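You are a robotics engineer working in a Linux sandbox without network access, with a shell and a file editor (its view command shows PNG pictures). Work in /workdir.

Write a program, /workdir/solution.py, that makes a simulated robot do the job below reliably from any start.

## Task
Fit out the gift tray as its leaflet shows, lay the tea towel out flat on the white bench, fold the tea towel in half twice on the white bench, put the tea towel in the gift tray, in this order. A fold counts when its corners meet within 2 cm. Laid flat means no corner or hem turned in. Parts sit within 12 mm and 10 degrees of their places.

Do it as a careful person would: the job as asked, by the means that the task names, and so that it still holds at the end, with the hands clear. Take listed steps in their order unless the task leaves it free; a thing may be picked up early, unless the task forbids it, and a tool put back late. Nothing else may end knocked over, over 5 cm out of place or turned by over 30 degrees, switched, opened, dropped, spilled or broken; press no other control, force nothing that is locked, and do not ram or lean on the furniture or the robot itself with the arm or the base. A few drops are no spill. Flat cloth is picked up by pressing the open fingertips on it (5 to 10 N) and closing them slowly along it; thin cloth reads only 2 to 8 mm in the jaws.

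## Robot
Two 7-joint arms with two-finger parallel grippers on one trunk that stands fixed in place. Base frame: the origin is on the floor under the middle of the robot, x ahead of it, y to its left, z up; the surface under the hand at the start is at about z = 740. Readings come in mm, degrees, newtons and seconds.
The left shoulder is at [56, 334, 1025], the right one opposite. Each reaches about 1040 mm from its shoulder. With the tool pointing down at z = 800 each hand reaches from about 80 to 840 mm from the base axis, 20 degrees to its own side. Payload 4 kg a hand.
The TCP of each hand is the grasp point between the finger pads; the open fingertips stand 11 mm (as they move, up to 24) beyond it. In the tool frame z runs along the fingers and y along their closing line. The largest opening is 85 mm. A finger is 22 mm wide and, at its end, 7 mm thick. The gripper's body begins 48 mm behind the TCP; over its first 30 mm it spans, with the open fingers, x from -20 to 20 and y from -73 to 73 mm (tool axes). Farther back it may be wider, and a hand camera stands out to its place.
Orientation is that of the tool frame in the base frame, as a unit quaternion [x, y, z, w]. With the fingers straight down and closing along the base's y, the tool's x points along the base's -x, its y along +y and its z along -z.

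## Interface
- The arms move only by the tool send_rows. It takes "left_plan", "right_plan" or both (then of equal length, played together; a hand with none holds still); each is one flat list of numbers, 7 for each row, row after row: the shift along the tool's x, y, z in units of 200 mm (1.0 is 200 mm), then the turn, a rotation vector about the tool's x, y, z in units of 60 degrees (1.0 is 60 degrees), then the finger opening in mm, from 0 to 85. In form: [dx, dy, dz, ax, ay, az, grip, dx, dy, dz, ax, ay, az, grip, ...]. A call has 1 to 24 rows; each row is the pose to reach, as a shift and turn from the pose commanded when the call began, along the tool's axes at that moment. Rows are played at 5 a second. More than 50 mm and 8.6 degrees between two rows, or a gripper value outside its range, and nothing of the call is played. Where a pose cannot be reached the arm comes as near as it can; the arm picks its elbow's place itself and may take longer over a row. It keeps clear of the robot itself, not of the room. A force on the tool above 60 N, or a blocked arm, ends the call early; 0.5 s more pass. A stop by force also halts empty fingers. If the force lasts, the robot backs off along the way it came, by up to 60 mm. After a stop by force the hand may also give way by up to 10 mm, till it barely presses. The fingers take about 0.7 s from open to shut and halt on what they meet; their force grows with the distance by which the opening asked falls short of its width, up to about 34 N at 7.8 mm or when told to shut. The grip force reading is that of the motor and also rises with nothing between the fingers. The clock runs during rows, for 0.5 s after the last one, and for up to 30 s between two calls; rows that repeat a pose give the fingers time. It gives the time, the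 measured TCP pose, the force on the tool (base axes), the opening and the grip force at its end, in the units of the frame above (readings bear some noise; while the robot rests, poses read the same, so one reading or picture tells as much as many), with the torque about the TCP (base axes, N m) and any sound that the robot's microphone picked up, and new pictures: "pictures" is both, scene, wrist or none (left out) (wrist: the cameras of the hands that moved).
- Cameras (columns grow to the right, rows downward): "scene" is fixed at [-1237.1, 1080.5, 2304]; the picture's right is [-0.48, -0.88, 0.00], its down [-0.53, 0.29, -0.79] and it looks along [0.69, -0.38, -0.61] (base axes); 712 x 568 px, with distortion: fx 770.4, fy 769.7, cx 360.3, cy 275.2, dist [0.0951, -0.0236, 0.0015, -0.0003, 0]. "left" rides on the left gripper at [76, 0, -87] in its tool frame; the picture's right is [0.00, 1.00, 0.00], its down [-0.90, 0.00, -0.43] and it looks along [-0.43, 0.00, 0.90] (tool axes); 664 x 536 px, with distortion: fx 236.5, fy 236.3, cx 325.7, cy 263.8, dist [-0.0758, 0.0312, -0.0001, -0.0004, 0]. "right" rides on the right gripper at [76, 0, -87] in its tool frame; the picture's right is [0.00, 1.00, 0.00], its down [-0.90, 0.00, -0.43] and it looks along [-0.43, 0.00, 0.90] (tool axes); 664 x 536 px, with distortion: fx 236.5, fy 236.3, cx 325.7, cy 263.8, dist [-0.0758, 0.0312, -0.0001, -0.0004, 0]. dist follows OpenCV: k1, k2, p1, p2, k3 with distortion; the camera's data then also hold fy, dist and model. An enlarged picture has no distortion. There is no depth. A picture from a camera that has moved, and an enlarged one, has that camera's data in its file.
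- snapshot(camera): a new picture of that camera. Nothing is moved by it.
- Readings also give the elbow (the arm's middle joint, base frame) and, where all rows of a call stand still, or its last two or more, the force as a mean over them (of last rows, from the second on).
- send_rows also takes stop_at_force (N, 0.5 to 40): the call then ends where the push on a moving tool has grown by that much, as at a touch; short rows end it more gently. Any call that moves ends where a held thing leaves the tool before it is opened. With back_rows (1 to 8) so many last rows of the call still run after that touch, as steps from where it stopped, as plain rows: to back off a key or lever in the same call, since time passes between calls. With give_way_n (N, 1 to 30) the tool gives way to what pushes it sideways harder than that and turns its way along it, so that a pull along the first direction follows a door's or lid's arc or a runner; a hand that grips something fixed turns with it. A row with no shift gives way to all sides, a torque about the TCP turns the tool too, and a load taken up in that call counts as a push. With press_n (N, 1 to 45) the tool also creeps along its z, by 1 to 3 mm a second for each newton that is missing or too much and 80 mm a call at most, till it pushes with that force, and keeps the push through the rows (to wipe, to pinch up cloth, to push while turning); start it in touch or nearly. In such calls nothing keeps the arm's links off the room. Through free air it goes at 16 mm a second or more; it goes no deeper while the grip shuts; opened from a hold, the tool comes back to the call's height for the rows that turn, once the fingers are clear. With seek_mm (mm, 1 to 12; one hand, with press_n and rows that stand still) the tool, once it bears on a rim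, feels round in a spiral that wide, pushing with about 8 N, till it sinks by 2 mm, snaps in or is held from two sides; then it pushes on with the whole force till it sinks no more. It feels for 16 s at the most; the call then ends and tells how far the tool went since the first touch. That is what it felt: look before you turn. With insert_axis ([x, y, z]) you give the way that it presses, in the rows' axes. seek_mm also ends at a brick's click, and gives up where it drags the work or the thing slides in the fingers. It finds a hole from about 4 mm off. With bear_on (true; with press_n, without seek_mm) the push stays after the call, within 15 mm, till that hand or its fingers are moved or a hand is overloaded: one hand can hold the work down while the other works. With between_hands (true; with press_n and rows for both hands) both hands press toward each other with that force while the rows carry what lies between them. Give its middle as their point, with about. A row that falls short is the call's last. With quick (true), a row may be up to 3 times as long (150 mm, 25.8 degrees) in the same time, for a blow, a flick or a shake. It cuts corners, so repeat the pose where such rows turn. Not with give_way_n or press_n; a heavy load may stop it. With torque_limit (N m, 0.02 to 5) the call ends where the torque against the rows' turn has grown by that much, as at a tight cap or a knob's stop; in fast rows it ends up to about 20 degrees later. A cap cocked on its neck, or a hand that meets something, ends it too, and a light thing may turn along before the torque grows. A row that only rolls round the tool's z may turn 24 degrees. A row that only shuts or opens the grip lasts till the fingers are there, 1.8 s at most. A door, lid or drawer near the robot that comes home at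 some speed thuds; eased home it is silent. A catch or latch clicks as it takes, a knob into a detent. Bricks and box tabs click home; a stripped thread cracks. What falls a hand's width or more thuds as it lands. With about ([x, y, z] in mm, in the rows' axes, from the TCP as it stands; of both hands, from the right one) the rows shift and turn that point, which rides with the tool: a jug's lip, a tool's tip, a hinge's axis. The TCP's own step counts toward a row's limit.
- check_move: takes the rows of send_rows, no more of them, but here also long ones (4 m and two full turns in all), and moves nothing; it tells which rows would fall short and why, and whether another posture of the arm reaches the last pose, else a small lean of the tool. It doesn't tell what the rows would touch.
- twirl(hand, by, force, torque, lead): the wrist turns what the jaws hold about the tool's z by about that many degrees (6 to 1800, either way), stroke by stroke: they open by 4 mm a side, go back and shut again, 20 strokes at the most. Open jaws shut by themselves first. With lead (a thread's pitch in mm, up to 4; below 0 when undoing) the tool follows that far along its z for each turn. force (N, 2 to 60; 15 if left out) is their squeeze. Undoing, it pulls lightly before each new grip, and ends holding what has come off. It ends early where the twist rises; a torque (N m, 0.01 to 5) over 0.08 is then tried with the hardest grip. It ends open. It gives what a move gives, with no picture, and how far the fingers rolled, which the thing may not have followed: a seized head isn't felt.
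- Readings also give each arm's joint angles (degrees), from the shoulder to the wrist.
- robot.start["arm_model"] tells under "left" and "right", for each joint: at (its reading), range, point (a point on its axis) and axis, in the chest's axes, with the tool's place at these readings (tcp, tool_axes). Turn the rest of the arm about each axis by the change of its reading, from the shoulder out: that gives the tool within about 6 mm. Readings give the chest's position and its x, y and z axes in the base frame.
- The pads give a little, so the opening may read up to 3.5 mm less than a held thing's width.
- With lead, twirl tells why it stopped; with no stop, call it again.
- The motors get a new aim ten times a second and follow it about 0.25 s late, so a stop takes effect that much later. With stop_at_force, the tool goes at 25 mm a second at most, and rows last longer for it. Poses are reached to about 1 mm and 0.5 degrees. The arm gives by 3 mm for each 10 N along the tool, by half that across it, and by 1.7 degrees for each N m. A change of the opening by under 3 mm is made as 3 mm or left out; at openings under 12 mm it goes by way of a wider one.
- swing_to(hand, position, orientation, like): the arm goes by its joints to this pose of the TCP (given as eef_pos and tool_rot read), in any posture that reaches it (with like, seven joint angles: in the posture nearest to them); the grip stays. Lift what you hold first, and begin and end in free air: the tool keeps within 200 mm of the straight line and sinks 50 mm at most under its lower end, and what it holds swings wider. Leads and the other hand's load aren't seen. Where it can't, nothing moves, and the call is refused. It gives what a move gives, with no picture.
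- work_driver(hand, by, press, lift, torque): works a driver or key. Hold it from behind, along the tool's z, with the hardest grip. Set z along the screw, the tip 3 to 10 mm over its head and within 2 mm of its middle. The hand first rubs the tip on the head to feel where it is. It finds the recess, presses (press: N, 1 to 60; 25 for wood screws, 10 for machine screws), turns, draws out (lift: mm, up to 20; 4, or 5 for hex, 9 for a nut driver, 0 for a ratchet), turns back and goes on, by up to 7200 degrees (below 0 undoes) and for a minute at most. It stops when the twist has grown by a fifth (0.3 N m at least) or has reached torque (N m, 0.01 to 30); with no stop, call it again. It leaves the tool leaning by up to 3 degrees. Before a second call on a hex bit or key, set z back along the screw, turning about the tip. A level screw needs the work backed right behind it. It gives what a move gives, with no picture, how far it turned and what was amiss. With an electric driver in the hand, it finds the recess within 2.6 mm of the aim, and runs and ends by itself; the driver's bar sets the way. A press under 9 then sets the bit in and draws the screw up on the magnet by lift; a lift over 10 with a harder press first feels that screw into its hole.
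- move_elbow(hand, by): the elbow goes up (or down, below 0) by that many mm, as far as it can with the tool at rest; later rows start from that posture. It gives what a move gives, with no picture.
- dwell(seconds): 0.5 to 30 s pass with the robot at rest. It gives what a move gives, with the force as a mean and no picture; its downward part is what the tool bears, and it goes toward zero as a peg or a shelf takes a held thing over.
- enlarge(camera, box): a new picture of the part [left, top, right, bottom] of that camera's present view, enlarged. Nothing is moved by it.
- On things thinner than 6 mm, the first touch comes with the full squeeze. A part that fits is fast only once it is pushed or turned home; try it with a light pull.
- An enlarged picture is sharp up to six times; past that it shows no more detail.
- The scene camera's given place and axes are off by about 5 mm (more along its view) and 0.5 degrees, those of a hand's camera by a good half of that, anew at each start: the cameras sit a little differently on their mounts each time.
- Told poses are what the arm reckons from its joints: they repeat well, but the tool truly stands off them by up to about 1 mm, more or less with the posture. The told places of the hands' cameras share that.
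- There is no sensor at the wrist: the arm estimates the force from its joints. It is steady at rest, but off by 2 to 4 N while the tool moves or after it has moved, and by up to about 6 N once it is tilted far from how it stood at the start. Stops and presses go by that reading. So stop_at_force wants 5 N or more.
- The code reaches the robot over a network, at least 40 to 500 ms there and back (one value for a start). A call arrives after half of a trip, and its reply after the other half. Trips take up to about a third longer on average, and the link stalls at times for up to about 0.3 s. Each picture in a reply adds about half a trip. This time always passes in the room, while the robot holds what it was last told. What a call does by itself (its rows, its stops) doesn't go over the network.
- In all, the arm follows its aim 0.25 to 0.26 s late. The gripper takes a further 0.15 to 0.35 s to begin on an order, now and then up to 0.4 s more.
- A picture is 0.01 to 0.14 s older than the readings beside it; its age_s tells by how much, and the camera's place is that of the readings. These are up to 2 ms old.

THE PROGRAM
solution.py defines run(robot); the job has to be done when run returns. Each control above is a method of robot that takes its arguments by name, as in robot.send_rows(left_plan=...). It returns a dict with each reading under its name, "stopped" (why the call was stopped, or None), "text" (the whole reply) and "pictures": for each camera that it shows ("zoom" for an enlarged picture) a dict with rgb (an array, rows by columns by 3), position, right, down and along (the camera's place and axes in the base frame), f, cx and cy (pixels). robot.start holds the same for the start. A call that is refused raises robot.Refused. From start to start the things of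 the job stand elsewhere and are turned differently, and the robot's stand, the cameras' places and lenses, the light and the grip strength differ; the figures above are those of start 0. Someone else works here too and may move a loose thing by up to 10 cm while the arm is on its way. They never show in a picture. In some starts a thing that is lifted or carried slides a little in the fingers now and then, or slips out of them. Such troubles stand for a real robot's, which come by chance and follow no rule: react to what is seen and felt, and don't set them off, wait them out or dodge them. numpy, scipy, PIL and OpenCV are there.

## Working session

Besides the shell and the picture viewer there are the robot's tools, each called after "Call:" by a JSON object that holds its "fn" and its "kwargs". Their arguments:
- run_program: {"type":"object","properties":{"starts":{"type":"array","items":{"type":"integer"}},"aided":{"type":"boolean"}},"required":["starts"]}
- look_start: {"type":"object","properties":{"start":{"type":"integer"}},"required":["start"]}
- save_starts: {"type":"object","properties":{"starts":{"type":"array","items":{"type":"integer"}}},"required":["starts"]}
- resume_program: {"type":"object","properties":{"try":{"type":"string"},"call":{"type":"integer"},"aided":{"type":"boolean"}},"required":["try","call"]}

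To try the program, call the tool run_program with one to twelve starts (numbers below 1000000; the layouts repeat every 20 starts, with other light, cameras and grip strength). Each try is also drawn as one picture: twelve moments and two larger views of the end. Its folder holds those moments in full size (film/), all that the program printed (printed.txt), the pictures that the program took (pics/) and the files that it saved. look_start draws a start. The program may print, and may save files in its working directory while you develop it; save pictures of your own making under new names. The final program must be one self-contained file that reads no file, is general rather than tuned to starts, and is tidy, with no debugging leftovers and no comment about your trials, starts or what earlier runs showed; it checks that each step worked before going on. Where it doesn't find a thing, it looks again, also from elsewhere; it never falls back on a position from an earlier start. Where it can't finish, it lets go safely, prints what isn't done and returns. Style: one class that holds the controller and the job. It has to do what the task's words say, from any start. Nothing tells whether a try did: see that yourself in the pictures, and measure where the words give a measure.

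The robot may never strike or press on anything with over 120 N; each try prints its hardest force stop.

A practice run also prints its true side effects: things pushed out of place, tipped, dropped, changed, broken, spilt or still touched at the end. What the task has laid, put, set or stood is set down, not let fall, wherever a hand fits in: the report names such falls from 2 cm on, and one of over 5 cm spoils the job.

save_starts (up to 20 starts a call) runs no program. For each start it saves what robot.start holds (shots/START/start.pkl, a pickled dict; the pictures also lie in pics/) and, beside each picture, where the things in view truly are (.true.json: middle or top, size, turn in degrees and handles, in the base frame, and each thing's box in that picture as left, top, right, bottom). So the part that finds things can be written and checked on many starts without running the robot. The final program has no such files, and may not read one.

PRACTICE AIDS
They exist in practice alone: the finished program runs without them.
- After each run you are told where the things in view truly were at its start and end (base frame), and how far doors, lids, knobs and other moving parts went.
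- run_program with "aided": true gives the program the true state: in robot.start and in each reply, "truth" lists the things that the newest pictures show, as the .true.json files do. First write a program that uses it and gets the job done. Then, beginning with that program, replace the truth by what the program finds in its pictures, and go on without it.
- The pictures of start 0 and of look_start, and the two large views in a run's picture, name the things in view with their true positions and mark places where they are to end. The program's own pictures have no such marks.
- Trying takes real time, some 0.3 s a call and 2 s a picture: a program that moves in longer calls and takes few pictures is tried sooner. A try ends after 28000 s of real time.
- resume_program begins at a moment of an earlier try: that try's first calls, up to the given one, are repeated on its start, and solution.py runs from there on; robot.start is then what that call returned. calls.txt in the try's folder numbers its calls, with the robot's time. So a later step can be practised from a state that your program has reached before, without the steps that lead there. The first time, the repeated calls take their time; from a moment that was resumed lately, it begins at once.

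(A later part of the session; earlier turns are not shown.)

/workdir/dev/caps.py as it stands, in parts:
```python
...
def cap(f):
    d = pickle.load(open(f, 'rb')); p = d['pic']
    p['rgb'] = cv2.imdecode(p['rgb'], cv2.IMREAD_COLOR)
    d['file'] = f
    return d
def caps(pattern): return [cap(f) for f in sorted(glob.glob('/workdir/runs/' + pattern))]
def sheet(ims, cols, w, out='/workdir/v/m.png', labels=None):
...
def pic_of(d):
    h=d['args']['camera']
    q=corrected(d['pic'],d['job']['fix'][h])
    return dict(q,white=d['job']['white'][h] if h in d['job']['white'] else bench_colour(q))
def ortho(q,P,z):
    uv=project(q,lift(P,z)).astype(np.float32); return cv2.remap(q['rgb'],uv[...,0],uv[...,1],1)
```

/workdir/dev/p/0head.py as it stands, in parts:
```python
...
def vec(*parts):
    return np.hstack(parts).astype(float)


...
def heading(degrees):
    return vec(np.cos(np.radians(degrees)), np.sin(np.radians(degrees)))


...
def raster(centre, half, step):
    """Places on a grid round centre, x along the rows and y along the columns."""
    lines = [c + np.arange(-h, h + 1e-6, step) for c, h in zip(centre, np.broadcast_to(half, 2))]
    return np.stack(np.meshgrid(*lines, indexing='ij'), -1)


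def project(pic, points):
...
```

```bash
cd /workdir; for k in 6 8 9 13 14; do echo "== $k"; sed -n '/^bench/,$p' runs/049_start$k/log.txt | grep -vE "refused|swing|stretch|  low|stripe r" | sed -E 's/ [lr]\[[-0-9,]{15,}\]//g' | cut -c1-150; done
```

```text
== 6
bench 181 6 484.0
#96 t194 lookl [192,209] a-7 [] | 0.24 [[277,333,1],[182,226,1],[397,185,17],[334,354,1]] [143,181,60,219,191,198]
#98   pinch l [226,230] y244 l0 w4.3
#127   grab L341 w1.6
#139   grab L479 w1.6
      stripe l 114
#152 t308 lookr [195,469] a0 ['271/157'] | 0.53 [[213,223,1],[21,541,83],[193,346,1],[-40,39,2]] [380,386,313,272,124,512]
#154   pinch r [176,242] y219 l0 w2.9
      LAY -1 left
#167 t347 lookl [195,439] a0 ['427/1', '300/128'] | 0.71 [[45,70,2],[83,358,2],[198,473,1],[204,41,1]] [290,432,161,162,431,339]
#169   pinch l [178,438] y178 l0 w2.9 r [186,81] y180 l0 w0.4
#172   pinch r [185,87] y180 l0 w5.2
      LAY 1 None
#183 t401 lookl [309,450] a1 ['427/1', '423/5'] | 0.99 [[28,29,2],[22,455,1],[337,463,1],[341,32,1]] [426,431,313,315,532,529]
FLAT foot [-28.  441.2]
#185   pinch l [319,247] y181 l1 w2.9 r [42,244] y181 l0 w3.2
#191 t430 lookl [318,238] a0 ['213/215', '212/216'] | 0.5 [[11,237,1],[16,245,1],[330,244,1],[328,236,1]] [9,8,317,314,319,312]
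#191 !! the tea towel's corners don't meet
#196 t437 lookl [316,238] a0 ['214/214', '212/216'] | 0.5 [[11,237,1],[16,245,1],[330,244,1],[328,236,1]] [9,8,317,314,319,312]
#198   pinch l [310,205] y176 l0 w4.9
#227   grab L266 w2.0
   #229 short left [ 470.  559. 1306.] for [ 474.  542. 1302.] [-36.  15. -14.  44.   7. 103.  85.]
#239   grab L481 w2.3
      stripe l 122
#252 t549 lookr [186,502] a0 ['313/115'] | 0.4 [[38,36,1],[163,381,13],[7,561,48],[204,199,1]] [367,414,232,240,528,186]
#254   pinch r [167,225] y210 l0 w2.9
      LAY -1 left
#265 t590 lookl [194,417] a6 ['418/10', '159/269'] | 0.62 [[202,62,6],[141,476,7],[22,462,6],[34,85,2]] [418,377,169,119,438,405]
   #267 stopped: in row 8 (right hand): the held thing left the tool
#267   pinch l [123,439] y180 l1 w2.9 r [183,100] y185 l0 w0.0
#270   pinch r [182,110] y185 l1 w6.8
      LAY 1 None
#281 t636 lookl [309,445] a1 ['430/2', '396/32'] | 0.95 [[329,62,1],[339,456,1],[22,461,1],[47,26,1]] [394,435,284,317,503,519]
#283   pinch l [39,422] y182 l18 w3.6 r [60,69] y191 l0 w2.9
      LAY -1 None
#294 t674 lookl [246,449] a0 ['417/11', '408/20'] | 0.76 [[230,35,1],[251,452,4],[4,455,1],[7,38,1]] [417,417,223,247,476,480]
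#296   pinch l [230,413] y174 l0 w2.9 r [223,71] y170 l0 w7.9
      LAY 1 None
#307 t712 lookl [308,429] a-0 ['424/4', '424/4'] | 0.97 [[333,27,1],[337,453,3],[23,461,1],[26,32,1]] [426,429,307,314,533,523]
FLAT foot [-28.  441.2]
#309   pinch l [318,238] y180 l0 w2.9 r [42,249] y180 l0 w2.9
#314 t737 lookl [324,176] a0 [] | 0.31 [[335,121,6],[325,137,5],[17,191,1],[24,170,1]] [18,22,314,312,325,302]
#314 !! the tea towel's corners don't meet
#321 t758 lookl [133,159] a32 [] | 0.13 [[159,129,1],[196,166,1],[104,207,2],[120,173,1]] [52,37,58,100,95,76]
#323   pinch l [137,180] y202 l0 w3.2
#352   grab L339 w2.3
#364   grab L474 w2.0
      stripe l 44
#379 t876 lookl [198,487] a0 ['268/160'] | 0.43 [[25,31,49],[211,348,17],[41,543,8],[68,298,3]] [368,246,274,258,513,152]
#381   pinch l [181,332] y139 l0 w3.2
      LAY -1 right
#393 t914 lookl [205,363] a0 ['318/110'] | 0.63 [[-38,43,5],[3,387,12],[215,445,1],[106,194,1]] [346,273,209,220,475,219]
#395   pinch l [19,426] y171 l23 w4.9
#424   grab L418 w2.0
#436   grab L472 w2.0
TIME UP
== 8
bench 232 4 472.0
#108 t212 lookl [204,230] a3 [] | 0.29 [[231,350,1],[138,249,1],[354,209,10],[305,386,1]] [137,183,82,219,187,216]
#110   pinch l [151,272] y177 l0 w2.4
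#139   grab L285 w1.6
#154   grab L461 w1.6
      stripe l 52
#170 t325 lookl [193,498] a0 ['233/195'] | 0.46 [[36,558,13],[197,218,1],[23,18,39],[210,343,3]] [376,376,276,267,540,125]
#172   pinch l [175,330] y137 l0 w3.2
      LAY -1 right
#187 t363 lookl [211,427] a2 ['428/1'] | 0.72 [[201,471,1],[218,37,1],[-11,31,-90],[-23,445,-108]] [434,414,251,247,497,486]
#189   pinch l [187,430] y183 l0 w2.8 r [201,80] y181 l0 w2.8
      LAY 1 None
#200 t401 lookl [310,429] a0 ['426/3', '420/8'] | 1.0 [[335,467,1],[335,40,1],[26,29,1],[21,462,1]] [427,433,314,309,536,526]
#202   pinch l [40,416] y179 l10 w2.4 r [44,74] y181 l1 w4.0
      LAY -1 None
#213 t437 lookl [273,423] a0 ['418/10', '285/143'] | 0.83 [[226,462,1],[246,107,1],[1,44,1],[10,472,1]] [355,428,216,252,474,434]
#215   pinch l [17,430] y162 l14 w3.2 r [16,89] y187 l0 w3.2
      LAY -1 None
#226 t474 lookl [291,419] a4 ['339/89', '128/300'] | 0.84 [[253,484,1],[284,88,1],[-7,49,6],[37,466,1]] [397,419,216,294,507,451]
#228   pinch l [15,83] y170 l0 w10.8
#257   grab L457 w1.2
#269   grab L467 w1.6
      stripe l 87
#284 t581 lookr [181,510] a0 ['262/166', '102/326'] | 0.44 [[22,27,2],[174,391,21],[15,547,56],[197,186,1]] [394,408,236,225,522,207]
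#286   pinch r [161,209] y212 l0 w2.8
      LAY -1 left
#296 t614 lookl [181,430] a0 ['432/7'] | 0.61 [[187,38,1],[173,464,19],[-14,460,-126],[-11,42,-125]] [426,418,235,237,484,482]
#298   pinch l [164,437] y185 l0 w2.8 r [172,78] y183 l0 w0.0
#301   pinch r [168,85] y184 l0 w0.0
#302 !! a corner of the tea towel wasn't pinched up
#309 t653 lookl [226,199] a-15 [] | 0.29 [[193,139,1],[186,294,12],[207,305,1],[-15,267,-82]] [155,240,258,26,166,224]
#311   pinch l [38,308] y260 l29 w3.6
#340   grab L360 w1.6
#355   grab L455 w1.6
      stripe l 157
#373 !! the tea towel isn't on the bench
#380 t788 lookl [226,163] a23 [] | 0.21 [[162,321,3],[28,281,8],[224,240,1],[153,304,11]] [139,96,20,200,102,127]
#382   pinch l [66,268] y91 l16 w2.0
#411   grab L455 w1.6
#423   grab L486 w2.0
      stripe l 103
#436 t898 lookr [189,448] a0 ['378/50'] | 0.49 [[204,189,6],[24,556,46],[163,372,1],[0,64,-78]] [410,357,253,234,187,507]
#438   pinch r [171,215] y207 l0 w3.2
      LAY -1 left
#448 t932 lookl [207,438] a0 ['428/1'] | 0.69 [[-17,25,-78],[-10,438,-125],[179,481,1],[204,48,1]] [415,433,236,232,502,462]
#450   pinch l [169,430] y188 l0 w3.2 r [193,93] y173 l0 w2.8
      LAY 1 None
#461 t969 lookl [309,430] a1 ['429/5', '387/41'] | 0.99 [[29,29,1],[23,462,1],[336,468,1],[318,45,1]] [433,423,289,313,535,510]
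#463   pinch l [41,426] y180 l7 w2.8 r [48,73] y184 l0 w2.4
      LAY -1 None
#474 t1005 lookl [264,414] a0 ['411/17', '385/43'] | 0.79 [[6,39,1],[1,457,1],[257,469,1],[238,43,1]] [418,426,232,256,497,477]
#476   pinch l [18,419] y178 l13 w2.0 r [28,85] y177 l0 w2.8
      LAY -1 None
#488 t1042 lookl [297,419] a6 ['410/18', '258/170'] | 0.79 [[0,35,1],[29,461,1],[216,485,1],[301,66,1]] [427,427,303,188,499,479]
#490   pinch l [227,444] y218 l16 w0.0 r [285,113] y169 l0 w2.8
#493   pinch l [231,436] y218 l16 w3.2
      LAY 1 None
#504 t1090 lookl [303,420] a-2 ['425/3', '375/53'] | 0.92 [[28,26,1],[50,460,1],[314,437,11],[320,34,1]] [434,403,292,265,500,504]
#506   pinch l [63,419] y171 l5 w3.2
TIME UP
== 9
bench 182 157 466.0
#105 t221 lookl [250,223] a-4 [] | 0.31 [[188,306,1],[117,186,1],[363,171,1],[277,353,5]] [139,201,100,246,221,231]
#107   pinch l [258,319] y293 l0 w3.2
#137   grab L440 w2.0
#163 !! the hanging tea towel's lowest corner wasn't gripped
   #168 short right [ 486.  200. 1483.] for [351. 334. 793.] [63. 34. 10.  3. 15. 84. 72.]
   #169 short right [ 485.  199. 1485.] for [ 486.  200. 1573.] [62. 34. 12.  2. 14. 85. 72.]
#173 t374 lookl [163,348] a7 [] | 0.31 [[260,134,1],[168,347,1],[317,137,33],[318,8,1]] [232,132,138,259,65,370]
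#175   pinch l [261,19] y80 l4 w8.8
#204   grab L339 w1.6
#216   grab L486 w1.6
      stripe l 84
#228 t494 lookl [181,445] a0 ['374/54', '112/316'] | 0.52 [[-5,548,-15],[197,177,3],[24,20,21],[185,398,10]] [423,411,244,234,530,221]
#230   pinch l [162,377] y152 l0 w2.4
      LAY -1 right
#241 t531 lookl [195,426] a-2 ['423/5'] | 0.67 [[205,442,4],[189,17,3],[-1,31,7],[13,423,2]] [425,392,192,191,460,442]
#243   pinch l [187,399] y176 l0 w2.0 r [170,61] y176 l1 w2.8
      LAY 1 None
#254 t572 lookl [308,435] a-3 ['428/7', '428/3'] | 0.99 [[349,447,5],[336,19,1],[20,30,1],[48,462,1]] [428,432,301,316,531,528]
FLAT foot [ 14.  347.4]
   #255 short left [502. 392. 853.] for [508. 392. 772.] [-37.  41. -46. 101.  35.  55. -21.]
   #255 short right [244. 325. 866.] for [220. 403. 773.] [ 93.  56.  20.  58.   8.  60. -76.]
#255   pinch l [319,234] y177 l0 w46.0 r [71,169] y190 l24 w46.4
#255 !! the tea towel's hems weren't pinched up
#260 t587 lookl [308,436] a-2 ['429/7', '428/3'] | 0.99 [[349,447,5],[336,19,1],[20,30,1],[48,462,1]] [428,432,301,316,531,528]
FLAT foot [ 14.  347.4]
   #261 short left [496. 393. 867.] for [508. 392. 772.] [-38.  40. -48. 100.  34.  57. -20.]
   #261 short right [244. 320. 862.] for [220. 402. 773.] [ 93.  55.  19.  60.   9.  59. -76.]
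#261   pinch l [312,234] y177 l1 w46.4 r [71,164] y190 l24 w46.4
#261 !! the tea towel's hems weren't pinched up
#266 t601 lookl [308,437] a-3 ['429/6', '428/3'] | 0.99 [[349,447,5],[336,19,1],[20,30,1],[48,462,1]] [428,432,301,316,531,528]
FLAT foot [ 14.  347.4]
   #267 short left [496. 392. 867.] for [508. 392. 772.] [-38.  40. -48. 100.  34.  57. -20.]
   #267 short right [244. 320. 864.] for [220. 402. 773.] [ 92.  55.  18.  60.  10.  59. -77.]
#267   pinch l [312,234] y177 l1 w46.4 r [71,164] y190 l24 w46.4
#267 !! the tea towel's hems weren't pinched up
== 13
bench 231 6 476.0
#105 t224 lookl [243,222] a3 [] | 0.3 [[228,351,1],[148,238,1],[384,229,1],[310,402,2]] [138,188,96,236,198,230]
#107   pinch l [290,366] y117 l0 w3.1
#136   grab L414 w2.0
#151   grab L456 w2.0
      stripe l 68
#169 !! the tea towel isn't on the bench
   #174 short left [ 400.  314. 1091.] for [ 414.  225. 1097.] [-15.   8. -22.  91.   4.  86.  -7.]
   #175 short left [ 400.  313. 1091.] for [ 414.  225. 1097.] [-15.   8. -22.  91.   4.  86.  -7.]
#176 t372 lookl [246,164] a-1 [] | 0.26 [[230,177,1],[161,149,90],[177,160,4],[-18,198,-27]] [116,202,251,88,55,220]
   #177 short left [ 400.  312. 1090.] for [454. 160. 772.] [-15.   8. -22.  91.   4.  86.  -7.]
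#177   pinch l [167,305] y180 l3 w46.0
   #179 short left [ 404.  302. 1155.] for [455. 166. 772.] [-13.   8. -22.  79.   3.  97.  -8.]
#179   pinch l [171,295] y179 l3 w58.1
#180 !! a corner of the tea towel wasn't pinched up
#187 t400 lookl [253,160] a0 [] | 0.23 [[230,179,1],[158,177,13],[172,156,9],[-15,204,-3]] [73,194,247,25,62,176]
#189   pinch l [39,185] y86 l9 w2.7
#218   grab L451 w2.0
#230   grab L488 w1.6
      stripe l 184
#244 !! the tea towel isn't on the bench
#251 t538 lookl [231,207] a31 ['127/301'] | 0.28 [[213,324,1],[-24,252,22],[127,260,1],[256,256,12]] [249,129,81,153,107,281]
#253   pinch l [185,293] y110 l0 w3.5
#282   grab L226 w2.0
#294   grab L463 w1.6
      stripe l 107
#311 !! the tea towel isn't on the bench
== 14
bench 181 5 496.0
#96 t198 lookl [227,221] a0 [] | 0.3 [[256,336,1],[183,216,1],[413,222,12],[326,374,1]] [140,175,79,230,194,213]
#98   pinch l [318,336] y110 l0 w3.6
#127   grab L418 w1.6
#139   grab L482 w1.2
#140 !! the tea towel was lost on the way
#147 t313 lookl [250,182] a8 ['138/290'] | 0.24 [[142,142,1],[135,192,13],[114,191,1],[351,274,1]] [51,251,247,24,56,231]
#149   pinch l [319,245] y105 l0 w4.4
#178   grab L445 w2.0
#190   grab L475 w1.6
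      stripe l 123
#203 t430 lookr [202,488] a0 ['270/158'] | 0.53 [[196,339,2],[-20,32,1],[222,222,3],[20,542,83]] [375,386,280,308,119,518]
#205   pinch r [184,238] y219 l0 w3.6
      LAY -1 left
#221 t477 lookl [220,423] a0 ['421/17', '157/271'] | 0.73 [[226,469,2],[199,45,1],[35,51,3],[37,459,6]] [424,408,189,164,459,444]
#223   pinch l [208,432] y179 l0 w3.2 r [209,83] y183 l0 w3.6
      LAY 1 None
#234 t515 lookl [305,430] a0 ['430/5', '426/16'] | 0.97 [[339,463,2],[326,37,1],[31,27,1],[28,459,1]] [426,432,311,295,533,516]
#236   pinch l [44,423] y179 l17 w3.6 r [51,72] y179 l0 w1.2
      LAY -1 None
   #237 stopped: in row 3 (left hand): the held thing left the tool
#237 !! the tea towel was lost on the way
#242 t538 lookl [303,426] a-0 ['427/11', '406/22'] | 0.94 [[335,464,2],[324,39,1],[24,42,1],[26,446,2]] [425,404,309,300,524,504]
#244   pinch l [316,425] y178 l0 w3.2 r [314,76] y180 l0 w2.8
      LAY 1 None
#255 t577 lookl [307,429] a0 ['424/4', '421/7'] | 0.97 [[341,461,3],[335,42,1],[29,31,1],[29,458,2]] [419,427,312,306,531,516]
FLAT foot [  8.  394.8]
#257   pinch l [320,248] y179 l0 w3.2 r [46,247] y178 l0 w2.8
#263 t606 lookl [318,223] a1 ['214/214', '209/219'] | 0.5 [[328,251,3],[325,235,1],[10,231,1],[17,243,3]] [16,14,311,315,318,308]
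FOLD1
#265   pinch l [166,219] y270 l0 w4.8 r [170,55] y270 l0 w2.8
   #269 stopped: in row 4 (right hand): the held thing left the tool
   #270 short right [318.  11. 936.] for [ 420. -340. 1024.] [ 45.  15.  17. 128. -68.  39.  27.]
#272 t635 lookl [222,163] a0 ['216/212'] | 0.26 [[308,264,1],[297,273,2],[294,277,3],[304,269,6]] [14,13,8,5,19,9]
FOLD2
   #278 short left [ 460. -181.  838.] for [ 457. -231.  785.] [ 52.  64. -17.  40.  25.  84. -66.]
   #278 short right [ 296. -196.  829.] for [ 299. -235.  784.] [ 39.  23.  36. 140. -54.  37.  44.]
#278 !! the tea towel was lost on the way
   #279 short left [ 458. -180.  870.] for [ 460. -181.  883.] [ 51.  61. -20.  42.  28.  85. -67.]
   #279 short right [ 300. -198.  880.] for [ 296. -196.  883.] [ -1.  14. -12. 132. -23.  40.   6.]
   #280 short left [357. 261. 796.] for [351. 270. 794.] [ -0.  28. -16. 132.  19.  21. -32.]
   #280 short right [347. 121. 798.] for [351. 105. 794.] [ 48.  46. -15.  88.  14.  46. -67.]
   #281 short left [358. 258. 800.] for [357. 261. 886.] [  1.  28. -16. 131.  18.  23. -32.]
   #281 short right [344. 130. 801.] for [347. 121. 888.] [ 49.  46. -15.  87.  14.  46. -66.]
#283 t666 lookl [100,197] a0 [] | 0.14 [[220,264,1],[171,281,1],[166,282,1],[143,291,1]] [51,24,81,5,56,29]
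   #284 short left [ 382.  220. 1087.] for [381. 135. 772.] [ -3.  12. -27.  88.   5.  90. -23.]
#284   pinch l [197,215] y178 l7 w46.4
   #286 short left [ 382.  200. 1098.] for [385. 140. 772.] [  0.  11. -28.  86.   6.  90. -18.]
#286   pinch l [198,196] y170 l6 w58.4
#287 !! a corner of the tea towel wasn't pinched up
```

```bash
cd /workdir; for k in 17 18 19 25; do echo "== $k"; sed -n '/^bench/,$p' runs/049_start$k/log.txt | grep -vE "refused|swing|stretch|  low|stripe r" | sed -E 's/ [lr]\[[-0-9,]{15,}\]//g' | cut -c1-135; done
```

```text
== 17
bench 233 7 486.0
#113 t220 lookl [204,252] a37 [] | 0.27 [[184,253,1],[117,122,1],[336,148,2],[238,308,5]] [147,187,77,220,184,221]
#115   pinch l [226,270] y127 l0 w8.1
#144   grab L406 w2.8
#159   grab L451 w2.0
      stripe l 156
#178 !! the tea towel isn't on the bench
#185 t351 lookl [253,155] a11 ['125/303', '121/307'] | 0.24 [[211,298,1],[-14,278,0],[253,213,1],[153,274,65]] [226,133,89,275,94,180]
#187   pinch l [38,275] y100 l19 w3.1
#216   grab L459 w2.0
#242   grab L466 w1.7
      stripe l 107
#259 !! the tea towel isn't on the bench
#266 t497 lookl [260,144] a16 ['108/320'] | 0.23 [[246,260,1],[153,255,34],[116,237,3],[-24,238,16]] [98,141,272,51,132,179]
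#268   pinch l [30,207] y192 l11 w9.5
#297   grab L422 w2.5
#309   grab L485 w2.0
      stripe l 91
#321 t601 lookl [139,471] a0 ['168/260'] | 0.34 [[154,370,2],[32,31,3],[143,138,1],[30,521,4]] [360,399,195,154,232,490]
#323   pinch l [118,350] y146 l0 w3.6
      LAY -1 right
#338 t640 lookl [154,384] a0 ['157/271'] | 0.32 [[36,436,5],[31,52,1],[126,215,3],[144,415,4]] [384,200,110,188,238,380]
#340   pinch l [33,76] y108 l0 w3.1
#369   grab L478 w1.7
#381   grab L470 w1.7
      stripe l 180
#396 t756 lookr [198,424] a0 ['323/105', '126/302'] | 0.49 [[163,177,1],[19,543,80],[217,366,5],[13,81,-92]] [401,363,200,275,196,493]
#398   pinch r [129,207] y203 l0 w2.5
      LAY -1 left
#410 t790 lookl [219,426] a0 ['424/4'] | 0.73 [[-1,46,-93],[23,321,18],[223,463,8],[216,33,1]] [297,430,237,245,484,347]
#412   pinch l [205,423] y179 l0 w7.6 r [198,79] y180 l0 w2.5
      LAY 1 None
#423 t824 lookl [312,430] a0 ['430/0', '427/1'] | 1.0 [[25,39,1],[30,471,7],[339,472,6],[338,38,2]] [432,434,313,309,534,531]
FLAT foot [ 23.  362.3]
#425   pinch l [322,256] y179 l0 w2.5 r [49,257] y178 l0 w2.8
#431 t853 lookl [317,213] a-9 ['215/213'] | 0.4 [[68,213,1],[78,223,10],[386,170,8],[382,165,1]] [16,9,317,312,320,309]
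FOLD1
   #432 stopped: in row 14 (left hand): the arm was blocked (arm near the other arm)
#432   pinch l [216,183] y244 l0 w45.9 r [195,-55] y245 l24 w45.9
#432 !! the doubled tea towel wasn't pinched up
#438 t872 lookl [316,214] a-9 ['215/213'] | 0.4 [[68,213,1],[78,223,10],[386,170,8],[382,165,1]] [16,9,317,312,320,309]
#440   pinch l [68,40] y164 l8 w3.9
#469   grab L315 w3.9
#496   grab L244 w1.7
#522   grab L487 w1.7
      stripe l 47
#535 t1043 lookl [192,507] a0 ['282/146'] | 0.44 [[28,551,20],[168,206,13],[24,14,43],[209,375,1]] [372,407,253,241,537,174]
#537   pinch l [176,356] y143 l0 w4.8
      LAY -1 right
TIME UP
== 18
bench 182 7 474.0
#101 t197 lookl [233,211] a-8 [] | 0.27 [[187,336,1],[93,222,1],[311,187,1],[253,360,1]] [147,182,70,220,193,211]
#103   pinch l [308,174] y168 l0 w3.6
#132   grab L402 w2.0
#144   grab L480 w2.0
      stripe l 68
#158 t309 lookl [169,492] a-3 ['201/227', '103/325'] | 0.39 [[28,22,70],[185,372,3],[47,547,28],[191,202,4]] [389,374,251,224,527,170]
#160   pinch l [151,352] y146 l0 w2.8
      LAY -1 right
#171 t343 lookl [202,423] a0 ['371/57'] | 0.72 [[-82,59,7],[26,418,2],[189,449,7],[186,32,4]] [375,417,270,165,475,417]
#173   pinch l [174,69] y173 l0 w8.4
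   #174 stopped: in row 2 (left hand): the held thing left the tool
#174 !! the tea towel was lost on the way
#179 t357 lookl [227,423] a-6 ['422/6'] | 0.78 [[-89,57,7],[32,413,6],[240,440,5],[189,22,5]] [376,421,281,209,505,421]
#181   pinch l [219,403] y174 l0 w2.8 r [177,64] y173 l0 w10.4
      LAY 1 None
#192 t388 lookl [307,433] a0 ['427/4', '417/11'] | 0.98 [[35,15,4],[28,451,1],[338,453,2],[318,24,3]] [436,429,283,310,532,516]
#194   pinch l [47,411] y179 l17 w0.0 r [49,58] y185 l0 w12.0
#197   pinch l [47,406] y178 l18 w0.0
#198 !! a corner of the tea towel wasn't pinched up
#205 t427 lookl [164,261] a-16 ['117/311', '111/317'] | 0.24 [[154,147,28],[106,120,1],[260,366,2],[214,126,1]] [61,244,69,290,244,108]
#207   pinch l [255,321] y194 l0 w3.6
#236   grab L440 w1.2
#248   grab L470 w1.6
      stripe l 150
#262 t540 lookr [189,520] a0 ['264/164', '100/328'] | 0.42 [[48,25,21],[204,334,13],[18,545,74],[175,181,1]] [346,403,202,287,523,156]
#264   pinch r [142,206] y209 l0 w3.2
      LAY -1 left
#277 t581 lookl [238,432] a0 ['425/3', '248/180'] | 0.76 [[231,28,9],[243,457,12],[-11,386,-10],[38,64,2]] [429,326,196,265,433,443]
#279   pinch l [227,421] y179 l0 w0.0 r [212,70] y175 l0 w3.2
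#282   pinch l [227,412] y178 l0 w8.4
      LAY 1 None
#293 t625 lookl [307,428] a-1 ['426/3', '415/13'] | 0.97 [[342,25,4],[342,443,1],[36,457,1],[34,26,9]] [418,431,308,306,529,518]
#295   pinch l [54,422] y176 l16 w1.2 r [54,67] y178 l0 w5.2
      LAY -1 None
#296 !! the tea towel was lost on the way
#303 t659 lookl [228,179] a-24 [] | 0.25 [[152,141,7],[214,268,1],[134,133,8],[167,176,3]] [141,54,38,157,19,103]
#305   pinch l [290,208] y134 l0 w3.2
#334   grab L317 w2.4
#346   grab L472 w2.0
      stripe l 187
#360 t769 lookr [210,489] a0 ['389/39'] | 0.53 [[228,242,7],[14,556,74],[204,353,5],[-12,50,18]] [385,372,308,286,113,509]
#362   pinch r [191,259] y222 l0 w3.2
      LAY -1 left
#376 t811 lookl [241,407] a0 ['393/35', '145/283'] | 0.72 [[52,67,5],[30,447,18],[253,440,10],[222,56,1]] [380,385,170,223,423,435]
#378   pinch l [230,406] y163 l0 w3.2
#407   grab L456 w2.8
#419   grab L471 w2.4
      stripe l 102
#433 t924 lookr [181,519] a0 ['276/152'] | 0.44 [[23,27,1],[191,371,3],[16,546,61],[199,195,1]] [382,400,243,254,522,176]
#435   pinch r [162,215] y217 l0 w3.2
      LAY -1 left
#447 t966 lookl [217,414] a5 ['417/11', '255/173'] | 0.69 [[229,56,9],[164,476,1],[-4,469,7],[11,46,3]] [425,423,218,169,474,456]
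   #449 stopped: in row 8 (left hand): the held thing left the tool
#449   pinch l [168,436] y199 l0 w0.0 r [206,102] y188 l1 w2.4
#452   pinch l [170,429] y199 l0 w7.6
      LAY 1 None
   #453 stopped: in row 3 (left hand): the held thing left the tool
#453 !! the tea towel was lost on the way
== 19
bench 182 105 477.99999999999994
#99 t199 lookl [202,253] a37 [] | 0.27 [[180,325,1],[124,190,1],[358,215,1],[246,383,4]] [146,201,87,235,209,228]
#101   pinch l [233,342] y123 l0 w6.5
#130   grab L402 w2.0
#142   grab L467 w1.6
      stripe l 93
#157 t318 lookr [168,466] a0 ['334/94', '121/307'] | 0.49 [[187,405,5],[-9,38,2],[142,175,1],[15,551,72]] [416,403,235,204,234,518]
#159   pinch r [123,199] y199 l0 w2.9
      LAY -1 left
#172 t352 lookl [196,421] a0 ['424/4', '422/15'] | 0.71 [[201,470,4],[200,41,2],[58,52,3],[12,465,5]] [429,415,189,142,441,463]
#174   pinch l [184,426] y178 l0 w3.2 r [182,78] y182 l0 w1.3
      LAY 1 None
#175 !! the tea towel was lost on the way
#182 t385 lookl [147,213] a0 ['131/297'] | 0.17 [[194,290,25],[194,185,1],[131,285,3],[170,242,3]] [107,58,58,118,66,61]
#184   pinch l [122,191] y97 l14 w8.5
#234   grab L229 w2.0
#246   grab L475 w2.0
      stripe l 85
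#260 t524 lookl [166,481] a0 ['201/227', '121/307'] | 0.43 [[40,550,1],[177,179,2],[25,21,20],[177,385,1]] [395,394,214,219,529,206]
#262   pinch l [143,367] y144 l0 w2.9
      LAY -1 right
#274 t560 lookl [211,421] a0 ['421/7', '286/142'] | 0.76 [[220,466,7],[206,39,2],[14,32,3],[30,421,2]] [427,389,195,192,480,420]
#276   pinch l [201,427] y176 l0 w4.0 r [187,79] y179 l0 w0.0
#279   pinch r [188,87] y179 l0 w6.8
      LAY 1 None
#290 t614 lookl [307,427] a2 ['426/2', '409/19'] | 0.97 [[318,476,13],[353,55,4],[41,41,2],[32,470,6]] [422,429,286,312,515,524]
#292   pinch l [52,431] y181 l2 w3.6 r [59,80] y179 l0 w0.0
#295   pinch r [59,87] y180 l0 w2.0
      LAY -1 None
#307 t665 lookl [246,425] a0 ['418/10', '418/10'] | 0.76 [[251,465,11],[242,42,3],[4,43,5],[7,472,5]] [423,429,244,238,489,490]
#309   pinch l [237,424] y175 l0 w4.3 r [224,85] y181 l0 w3.6
      LAY 1 None
#320 t705 lookl [308,435] a-0 ['427/3', '415/13'] | 0.99 [[341,463,5],[339,46,2],[28,40,1],[31,473,5]] [417,433,310,311,526,526]
#322   pinch l [45,433] y174 l4 w2.3 r [44,78] y178 l0 w0.0
#325   pinch r [46,85] y178 l0 w2.0
      LAY -1 None
#337 t754 lookl [237,439] a0 ['423/5', '375/53'] | 0.75 [[246,472,7],[243,46,2],[-2,52,7],[8,460,5]] [426,408,238,246,488,476]
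#339   pinch l [20,88] y164 l16 w2.3
#368   grab L432 w2.0
#380   grab L473 w1.6
      stripe l 45
#394 t870 lookl [189,488] a0 ['178/250', '108/320'] | 0.41 [[25,15,26],[204,325,1],[33,549,20],[158,187,6]] [358,383,218,282,534,145]
#396   pinch l [167,311] y137 l0 w4.3
      LAY -1 right
#408 t908 lookl [197,328] a0 [] | 0.32 [[9,41,7],[43,418,3],[176,446,1],[83,297,8]] [378,175,266,135,438,127]
#410   pinch l [26,129] y120 l19 w0.0
#413   pinch l [30,132] y120 l20 w0.7
#414 !! a corner of the tea towel wasn't pinched up
#419 t933 lookl [198,322] a0 [] | 0.32 [[8,42,5],[43,418,3],[176,446,1],[83,297,9]] [377,175,265,135,437,127]
#421   pinch l [28,137] y117 l21 w0.0
#424   pinch l [32,140] y116 l22 w0.0
#425 !! a corner of the tea towel wasn't pinched up
#430 t957 lookl [198,310] a0 [] | 0.31 [[-16,43,-20],[44,418,3],[176,446,1],[86,290,10]] [380,180,269,134,447,134]
#432   pinch l [26,148] y120 l24 w2.0
#461   grab L438 w2.3
#473   grab L471 w3.2
      stripe l 86
#487 t1071 lookl [178,459] a0 ['361/67', '132/296'] | 0.39 [[-19,531,13],[195,186,1],[24,16,14],[70,395,6]] [406,381,163,241,516,243]
#487 !! the tea towel lies out of reach
== 25
bench 282 55 476.0
#96 t220 lookl [207,211] a0 [] | 0.26 [[281,318,1],[205,197,1],[428,193,5],[362,359,1]] [142,178,90,223,193,225]
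#98   pinch l [343,322] y119 l0 w4.0
#127   grab L405 w1.6
#142   grab L450 w1.6
      stripe l 31
#161 !! the tea towel isn't on the bench
#169 t382 lookl [256,158] a-37 [] | 0.23 [[252,198,1],[147,194,48],[209,136,14],[-8,223,1]] [115,235,262,91,76,165]
#171   pinch l [29,244] y146 l5 w3.1
#200   grab L465 w1.6
#215   grab L462 w1.6
      stripe l 43
#230 t513 lookl [208,480] a0 ['251/177'] | 0.55 [[227,334,2],[24,13,41],[207,224,6],[-10,528,-15]] [381,374,307,281,111,519]
#232   pinch l [190,317] y138 l0 w2.9
      LAY -1 right
#247 t556 lookl [235,423] a2 ['425/3'] | 0.77 [[-29,414,-86],[-16,29,-59],[246,37,6],[210,465,1]] [386,429,260,271,476,495]
#249   pinch l [196,423] y184 l0 w1.9 r [227,75] y183 l0 w2.9
      LAY 1 None
#261 t599 lookl [309,430] a-2 ['426/2', '424/4'] | 0.99 [[34,461,1],[24,31,4],[333,18,3],[345,450,7]] [430,432,311,309,534,527]
FLAT foot [ 14.  401.4]
#263   pinch l [323,233] y178 l0 w2.9 r [48,247] y178 l0 w2.9
#269 t631 lookl [318,237] a0 ['211/217', '205/223'] | 0.5 [[12,240,2],[19,237,1],[333,234,1],[325,248,6]] [7,16,313,314,321,306]
#269 !! the tea towel's corners don't meet
#274 t639 lookl [318,237] a0 ['211/217', '207/221'] | 0.5 [[12,240,2],[19,237,1],[333,234,1],[325,248,6]] [7,16,313,314,321,306]
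#276   pinch l [31,199] y178 l3 w3.6
#305   grab L266 w2.9
#317   grab L450 w1.6
      stripe l 60
#334 t779 lookl [178,475] a0 ['216/212'] | 0.38 [[37,527,5],[31,244,1],[25,39,25],[194,303,11]] [283,313,273,206,488,173]
#336   pinch l [155,291] y134 l0 w2.9
      LAY -1 right
#351 t821 lookl [202,344] a-6 ['338/90'] | 0.53 [[214,437,1],[94,180,1],[7,133,-151],[-15,461,-92]] [283,334,249,181,397,315]
#353   pinch l [193,403] y171 l0 w2.9
#382   grab L469 w1.9
#394   grab L481 w1.6
      stripe l 116
#407 t948 lookr [195,492] a0 ['335/93'] | 0.51 [[13,548,62],[206,216,12],[-3,38,-32],[170,323,1]] [387,335,281,278,518,113]
#409   pinch r [180,237] y215 l8 w3.6
      LAY -1 left
#423 t991 lookl [235,423] a-4 ['417/11'] | 0.72 [[-5,478,-27],[-13,61,-100],[198,13,9],[240,431,14]] [423,420,253,243,509,463]
#425   pinch l [228,397] y184 l0 w1.9 r [187,53] y173 l0 w2.9
      LAY 1 None
#438 t1034 lookl [309,431] a-1 ['432/5', '426/2'] | 0.98 [[42,470,1],[30,40,1],[340,29,4],[343,452,14]] [430,423,301,310,532,517]
FLAT foot [ 14.  399.4]
#440   pinch l [325,243] y178 l0 w2.9 r [52,253] y178 l0 w2.9
#446 t1066 lookl [319,225] a0 ['216/212', '214/214'] | 0.51 [[16,250,1],[21,233,5],[338,224,2],[323,248,11]] [18,29,307,317,323,302]
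FOLD1
#448   pinch l [173,221] y270 l0 w3.1 r [171,57] y270 l0 w2.9
   #452 stopped: in row 4 (right hand): the held thing left the tool
   #453 short right [400.  71. 932.] for [ 420. -340. 1024.] [ 31.  26.   0. 112. -62.  37.  17.]
#455 t1099 lookl [233,188] a4 ['232/196'] | 0.28 [[304,269,3],[169,298,1],[236,276,1],[304,267,1]] [138,68,2,70,68,138]
#455 !! the tea towel's corners don't meet
#460 t1108 lookl [233,187] a3 ['232/196'] | 0.28 [[304,269,3],[169,298,1],[236,276,1],[304,267,1]] [138,68,2,70,68,138]
TIME UP
```

```bash
cd /workdir/dev; cat t32.py; cat > t38.py <<'E'
import sys
from caps import *
ims=[];lab=[]
for run,calls in eval(sys.argv[1]):
    for d in caps(run+'/cap*look*'):
        if d['call'] not in calls: continue
        q=pic_of(d); c=np.array(d['truth']['tea towel']['own_corners']); far=np.argsort(-c[:,0])[:2]; far=far[np.argsort(-c[far,1])]
        for k in far:
            P=raster(c[k,:2]+(-20,-25 if k==far[0] else 25),65,0.5); im=ortho(q,P,743).copy()
            cv2.circle(im,tuple(int(v) for v in ((c[k,:2]-P[0,0])/0.5)[::-1]),3,(255,0,0),1)
            im=np.clip((im.astype(float)-60)*255/(np.percentile(im,99)-60),0,255).astype(np.uint8)
            ims.append(im[::-1,::-1]); lab.append(run[9:]+' #%d z%d'%(d['call'],c[k,2]-740))
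sheet(ims,8,230,labels=lab)
E
python3 t38.py "[('049_start2',(328,357)),('049_start3',(299,417)),('049_start6',(183,281,307)),('049_start8',(200,461,504)),('049_start9',(254,)),('049_start14',(234,255)),('049_start17',(423,)),('049_start18',(192,293)),('049_start19',(290,320)),('049_start25',(261,438))]"
```

```text
import sys,re
from caps import *
ims=[];lab=[]
for run,calls in eval(sys.argv[1]):
    for d in caps(run+'/cap*look*'):
        if d['call'] not in calls: continue
        q=pic_of(d); c=np.array(d['truth']['tea towel']['own_corners']); m=c[:,:2].mean(0); t=[]
        for sx,sy in ((1,1),(1,-1),(-1,1),(-1,-1)):
            k=c[np.argmax(c[:,0]*sx+c[:,1]*sy)]; P=raster(k[:2]-25*np.array((sx,sy)),50,0.7); im=ortho(q,P,742).copy()
            cv2.circle(im,tuple(int(v) for v in ((k[:2]-P[0,0])/0.7)[::-1]),3,(255,0,0),1); t.append(im[::-1,::-1])
        ims.append(np.pad(np.vstack([np.hstack(t[:2]),np.hstack(t[2:])]),((2,2),(2,2),(0,0)))); lab.append(run[4:]+' #%d'%d['call'])
sheet(ims,6,290,labels=lab)
```

View /workdir/v/m.png

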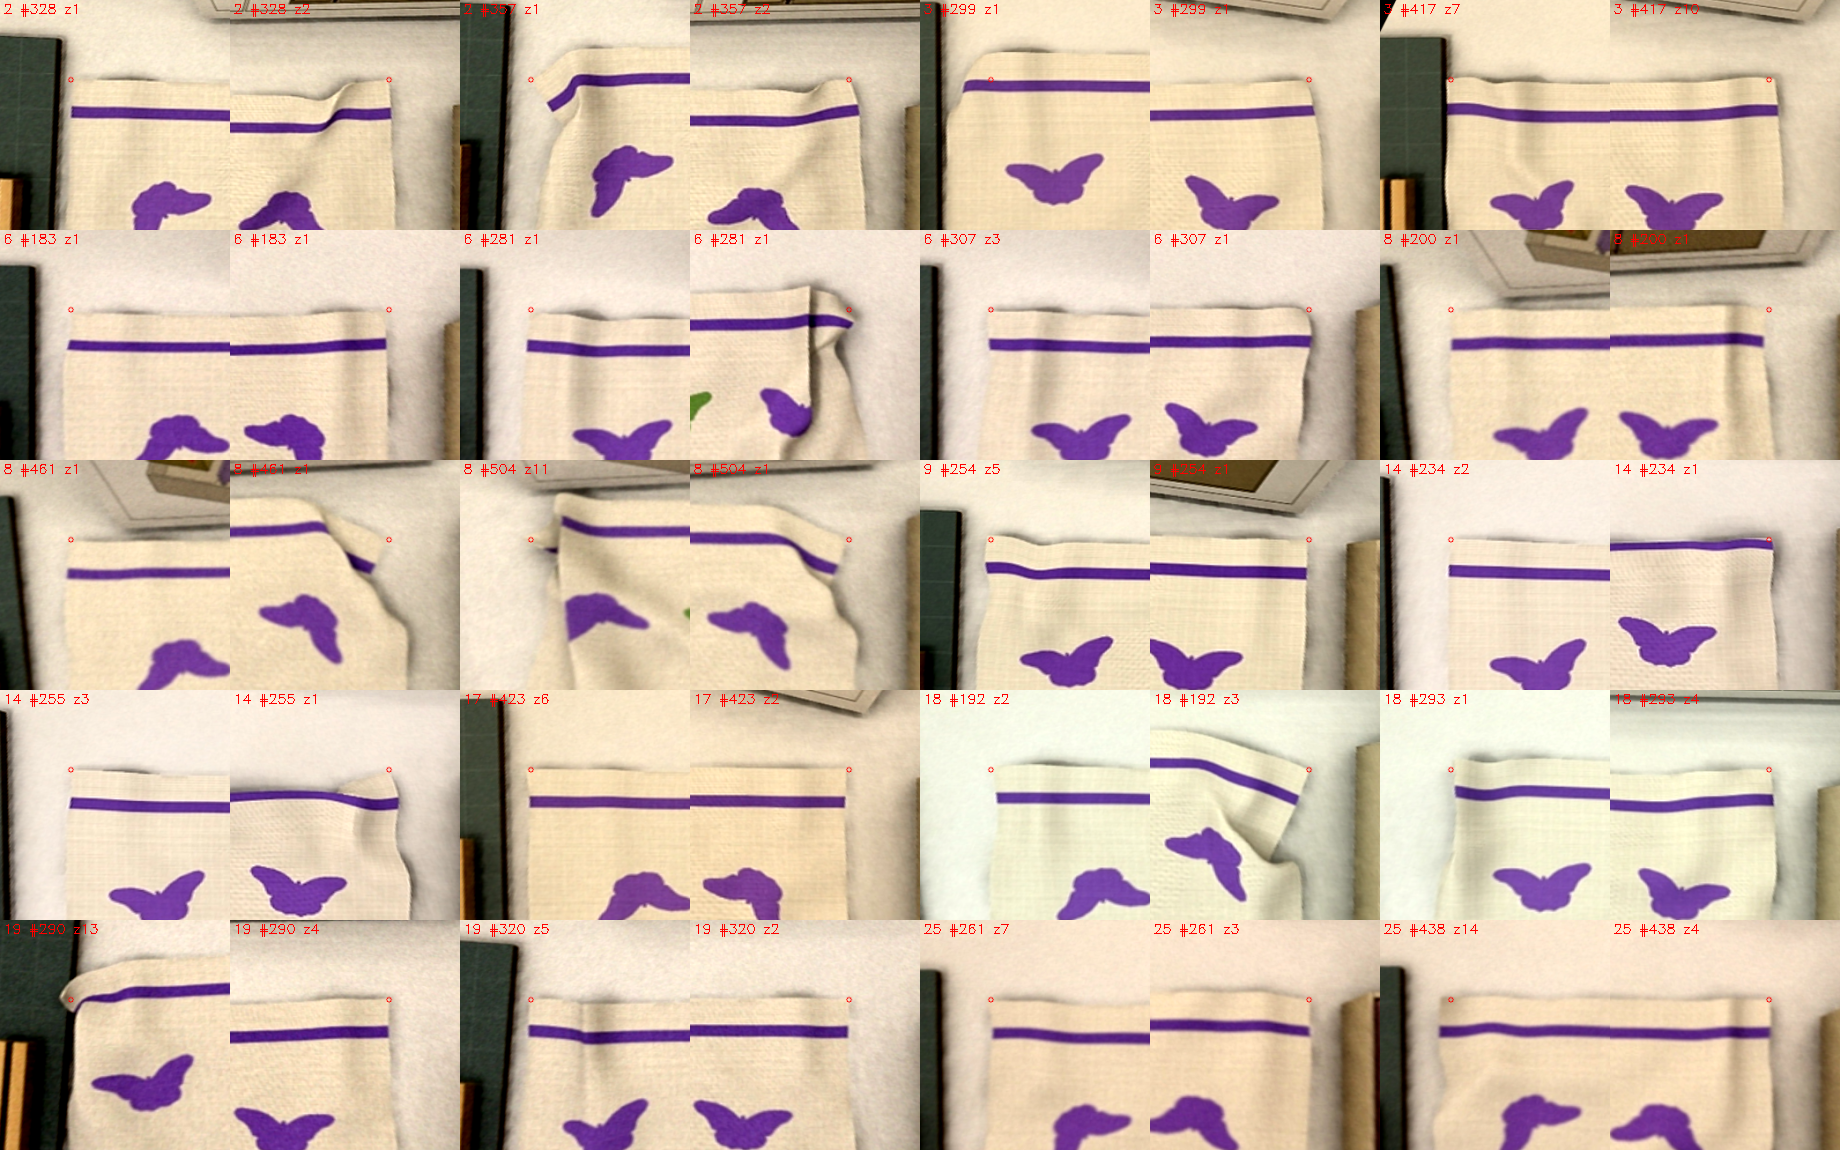

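```bash
cd /workdir; sed -n '272,280p' runs/049_start19/calls.txt | cut -c1-300; cd dev; python3 - <<'E'
from caps import *
ims=[];lab=[]
for k in (0,2,3,6,8,9,13,14,17,18,19,25):
    D=sorted(glob.glob('/workdir/runs/049_start%d/cap*lowest*'%k))
    d=cap(D[2]); q=pic_of(d); rgb=cv2.GaussianBlur(q['rgb'].astype(np.float32),(0,0),1.2)[:150]
    t=(np.log(rgb+4)-q['white'])@np.array([[1, -0.5, 1 / 3], [0, 1, 1 / 3], [-1, -0.5, 1 / 3]])
    cream=t[...,0]+0.7*t[...,1]
    c=cv2.applyColorMap(np.uint8(np.clip((cream+0.1)/0.4,0,1)*255),cv2.COLORMAP_JET)[...,::-1]
    im=q['rgb'][:150].copy()
    place=vec(520,330); 
    for s in (-180,180):
        for z in (1009,1097): cv2.circle(im,tuple(int(v) for v in project(q,vec(place+s*heading(145),z))),3,(255,0,0),1)
    ims.append(np.vstack([im,c])); lab.append('%d %s'%(k,d['args']['camera']))
sheet(ims,3,600,labels=lab)
E
```

```text
272 558.0 s send_rows
273 560.8 s send_rows
274 561.0 s enlarge
275 565.2 s send_rows
276 574.4 s send_rows
277 577.6 s send_rows
278 578.9 s send_rows
279 588.4 s send_rows
280 591.4 s send_rows
```

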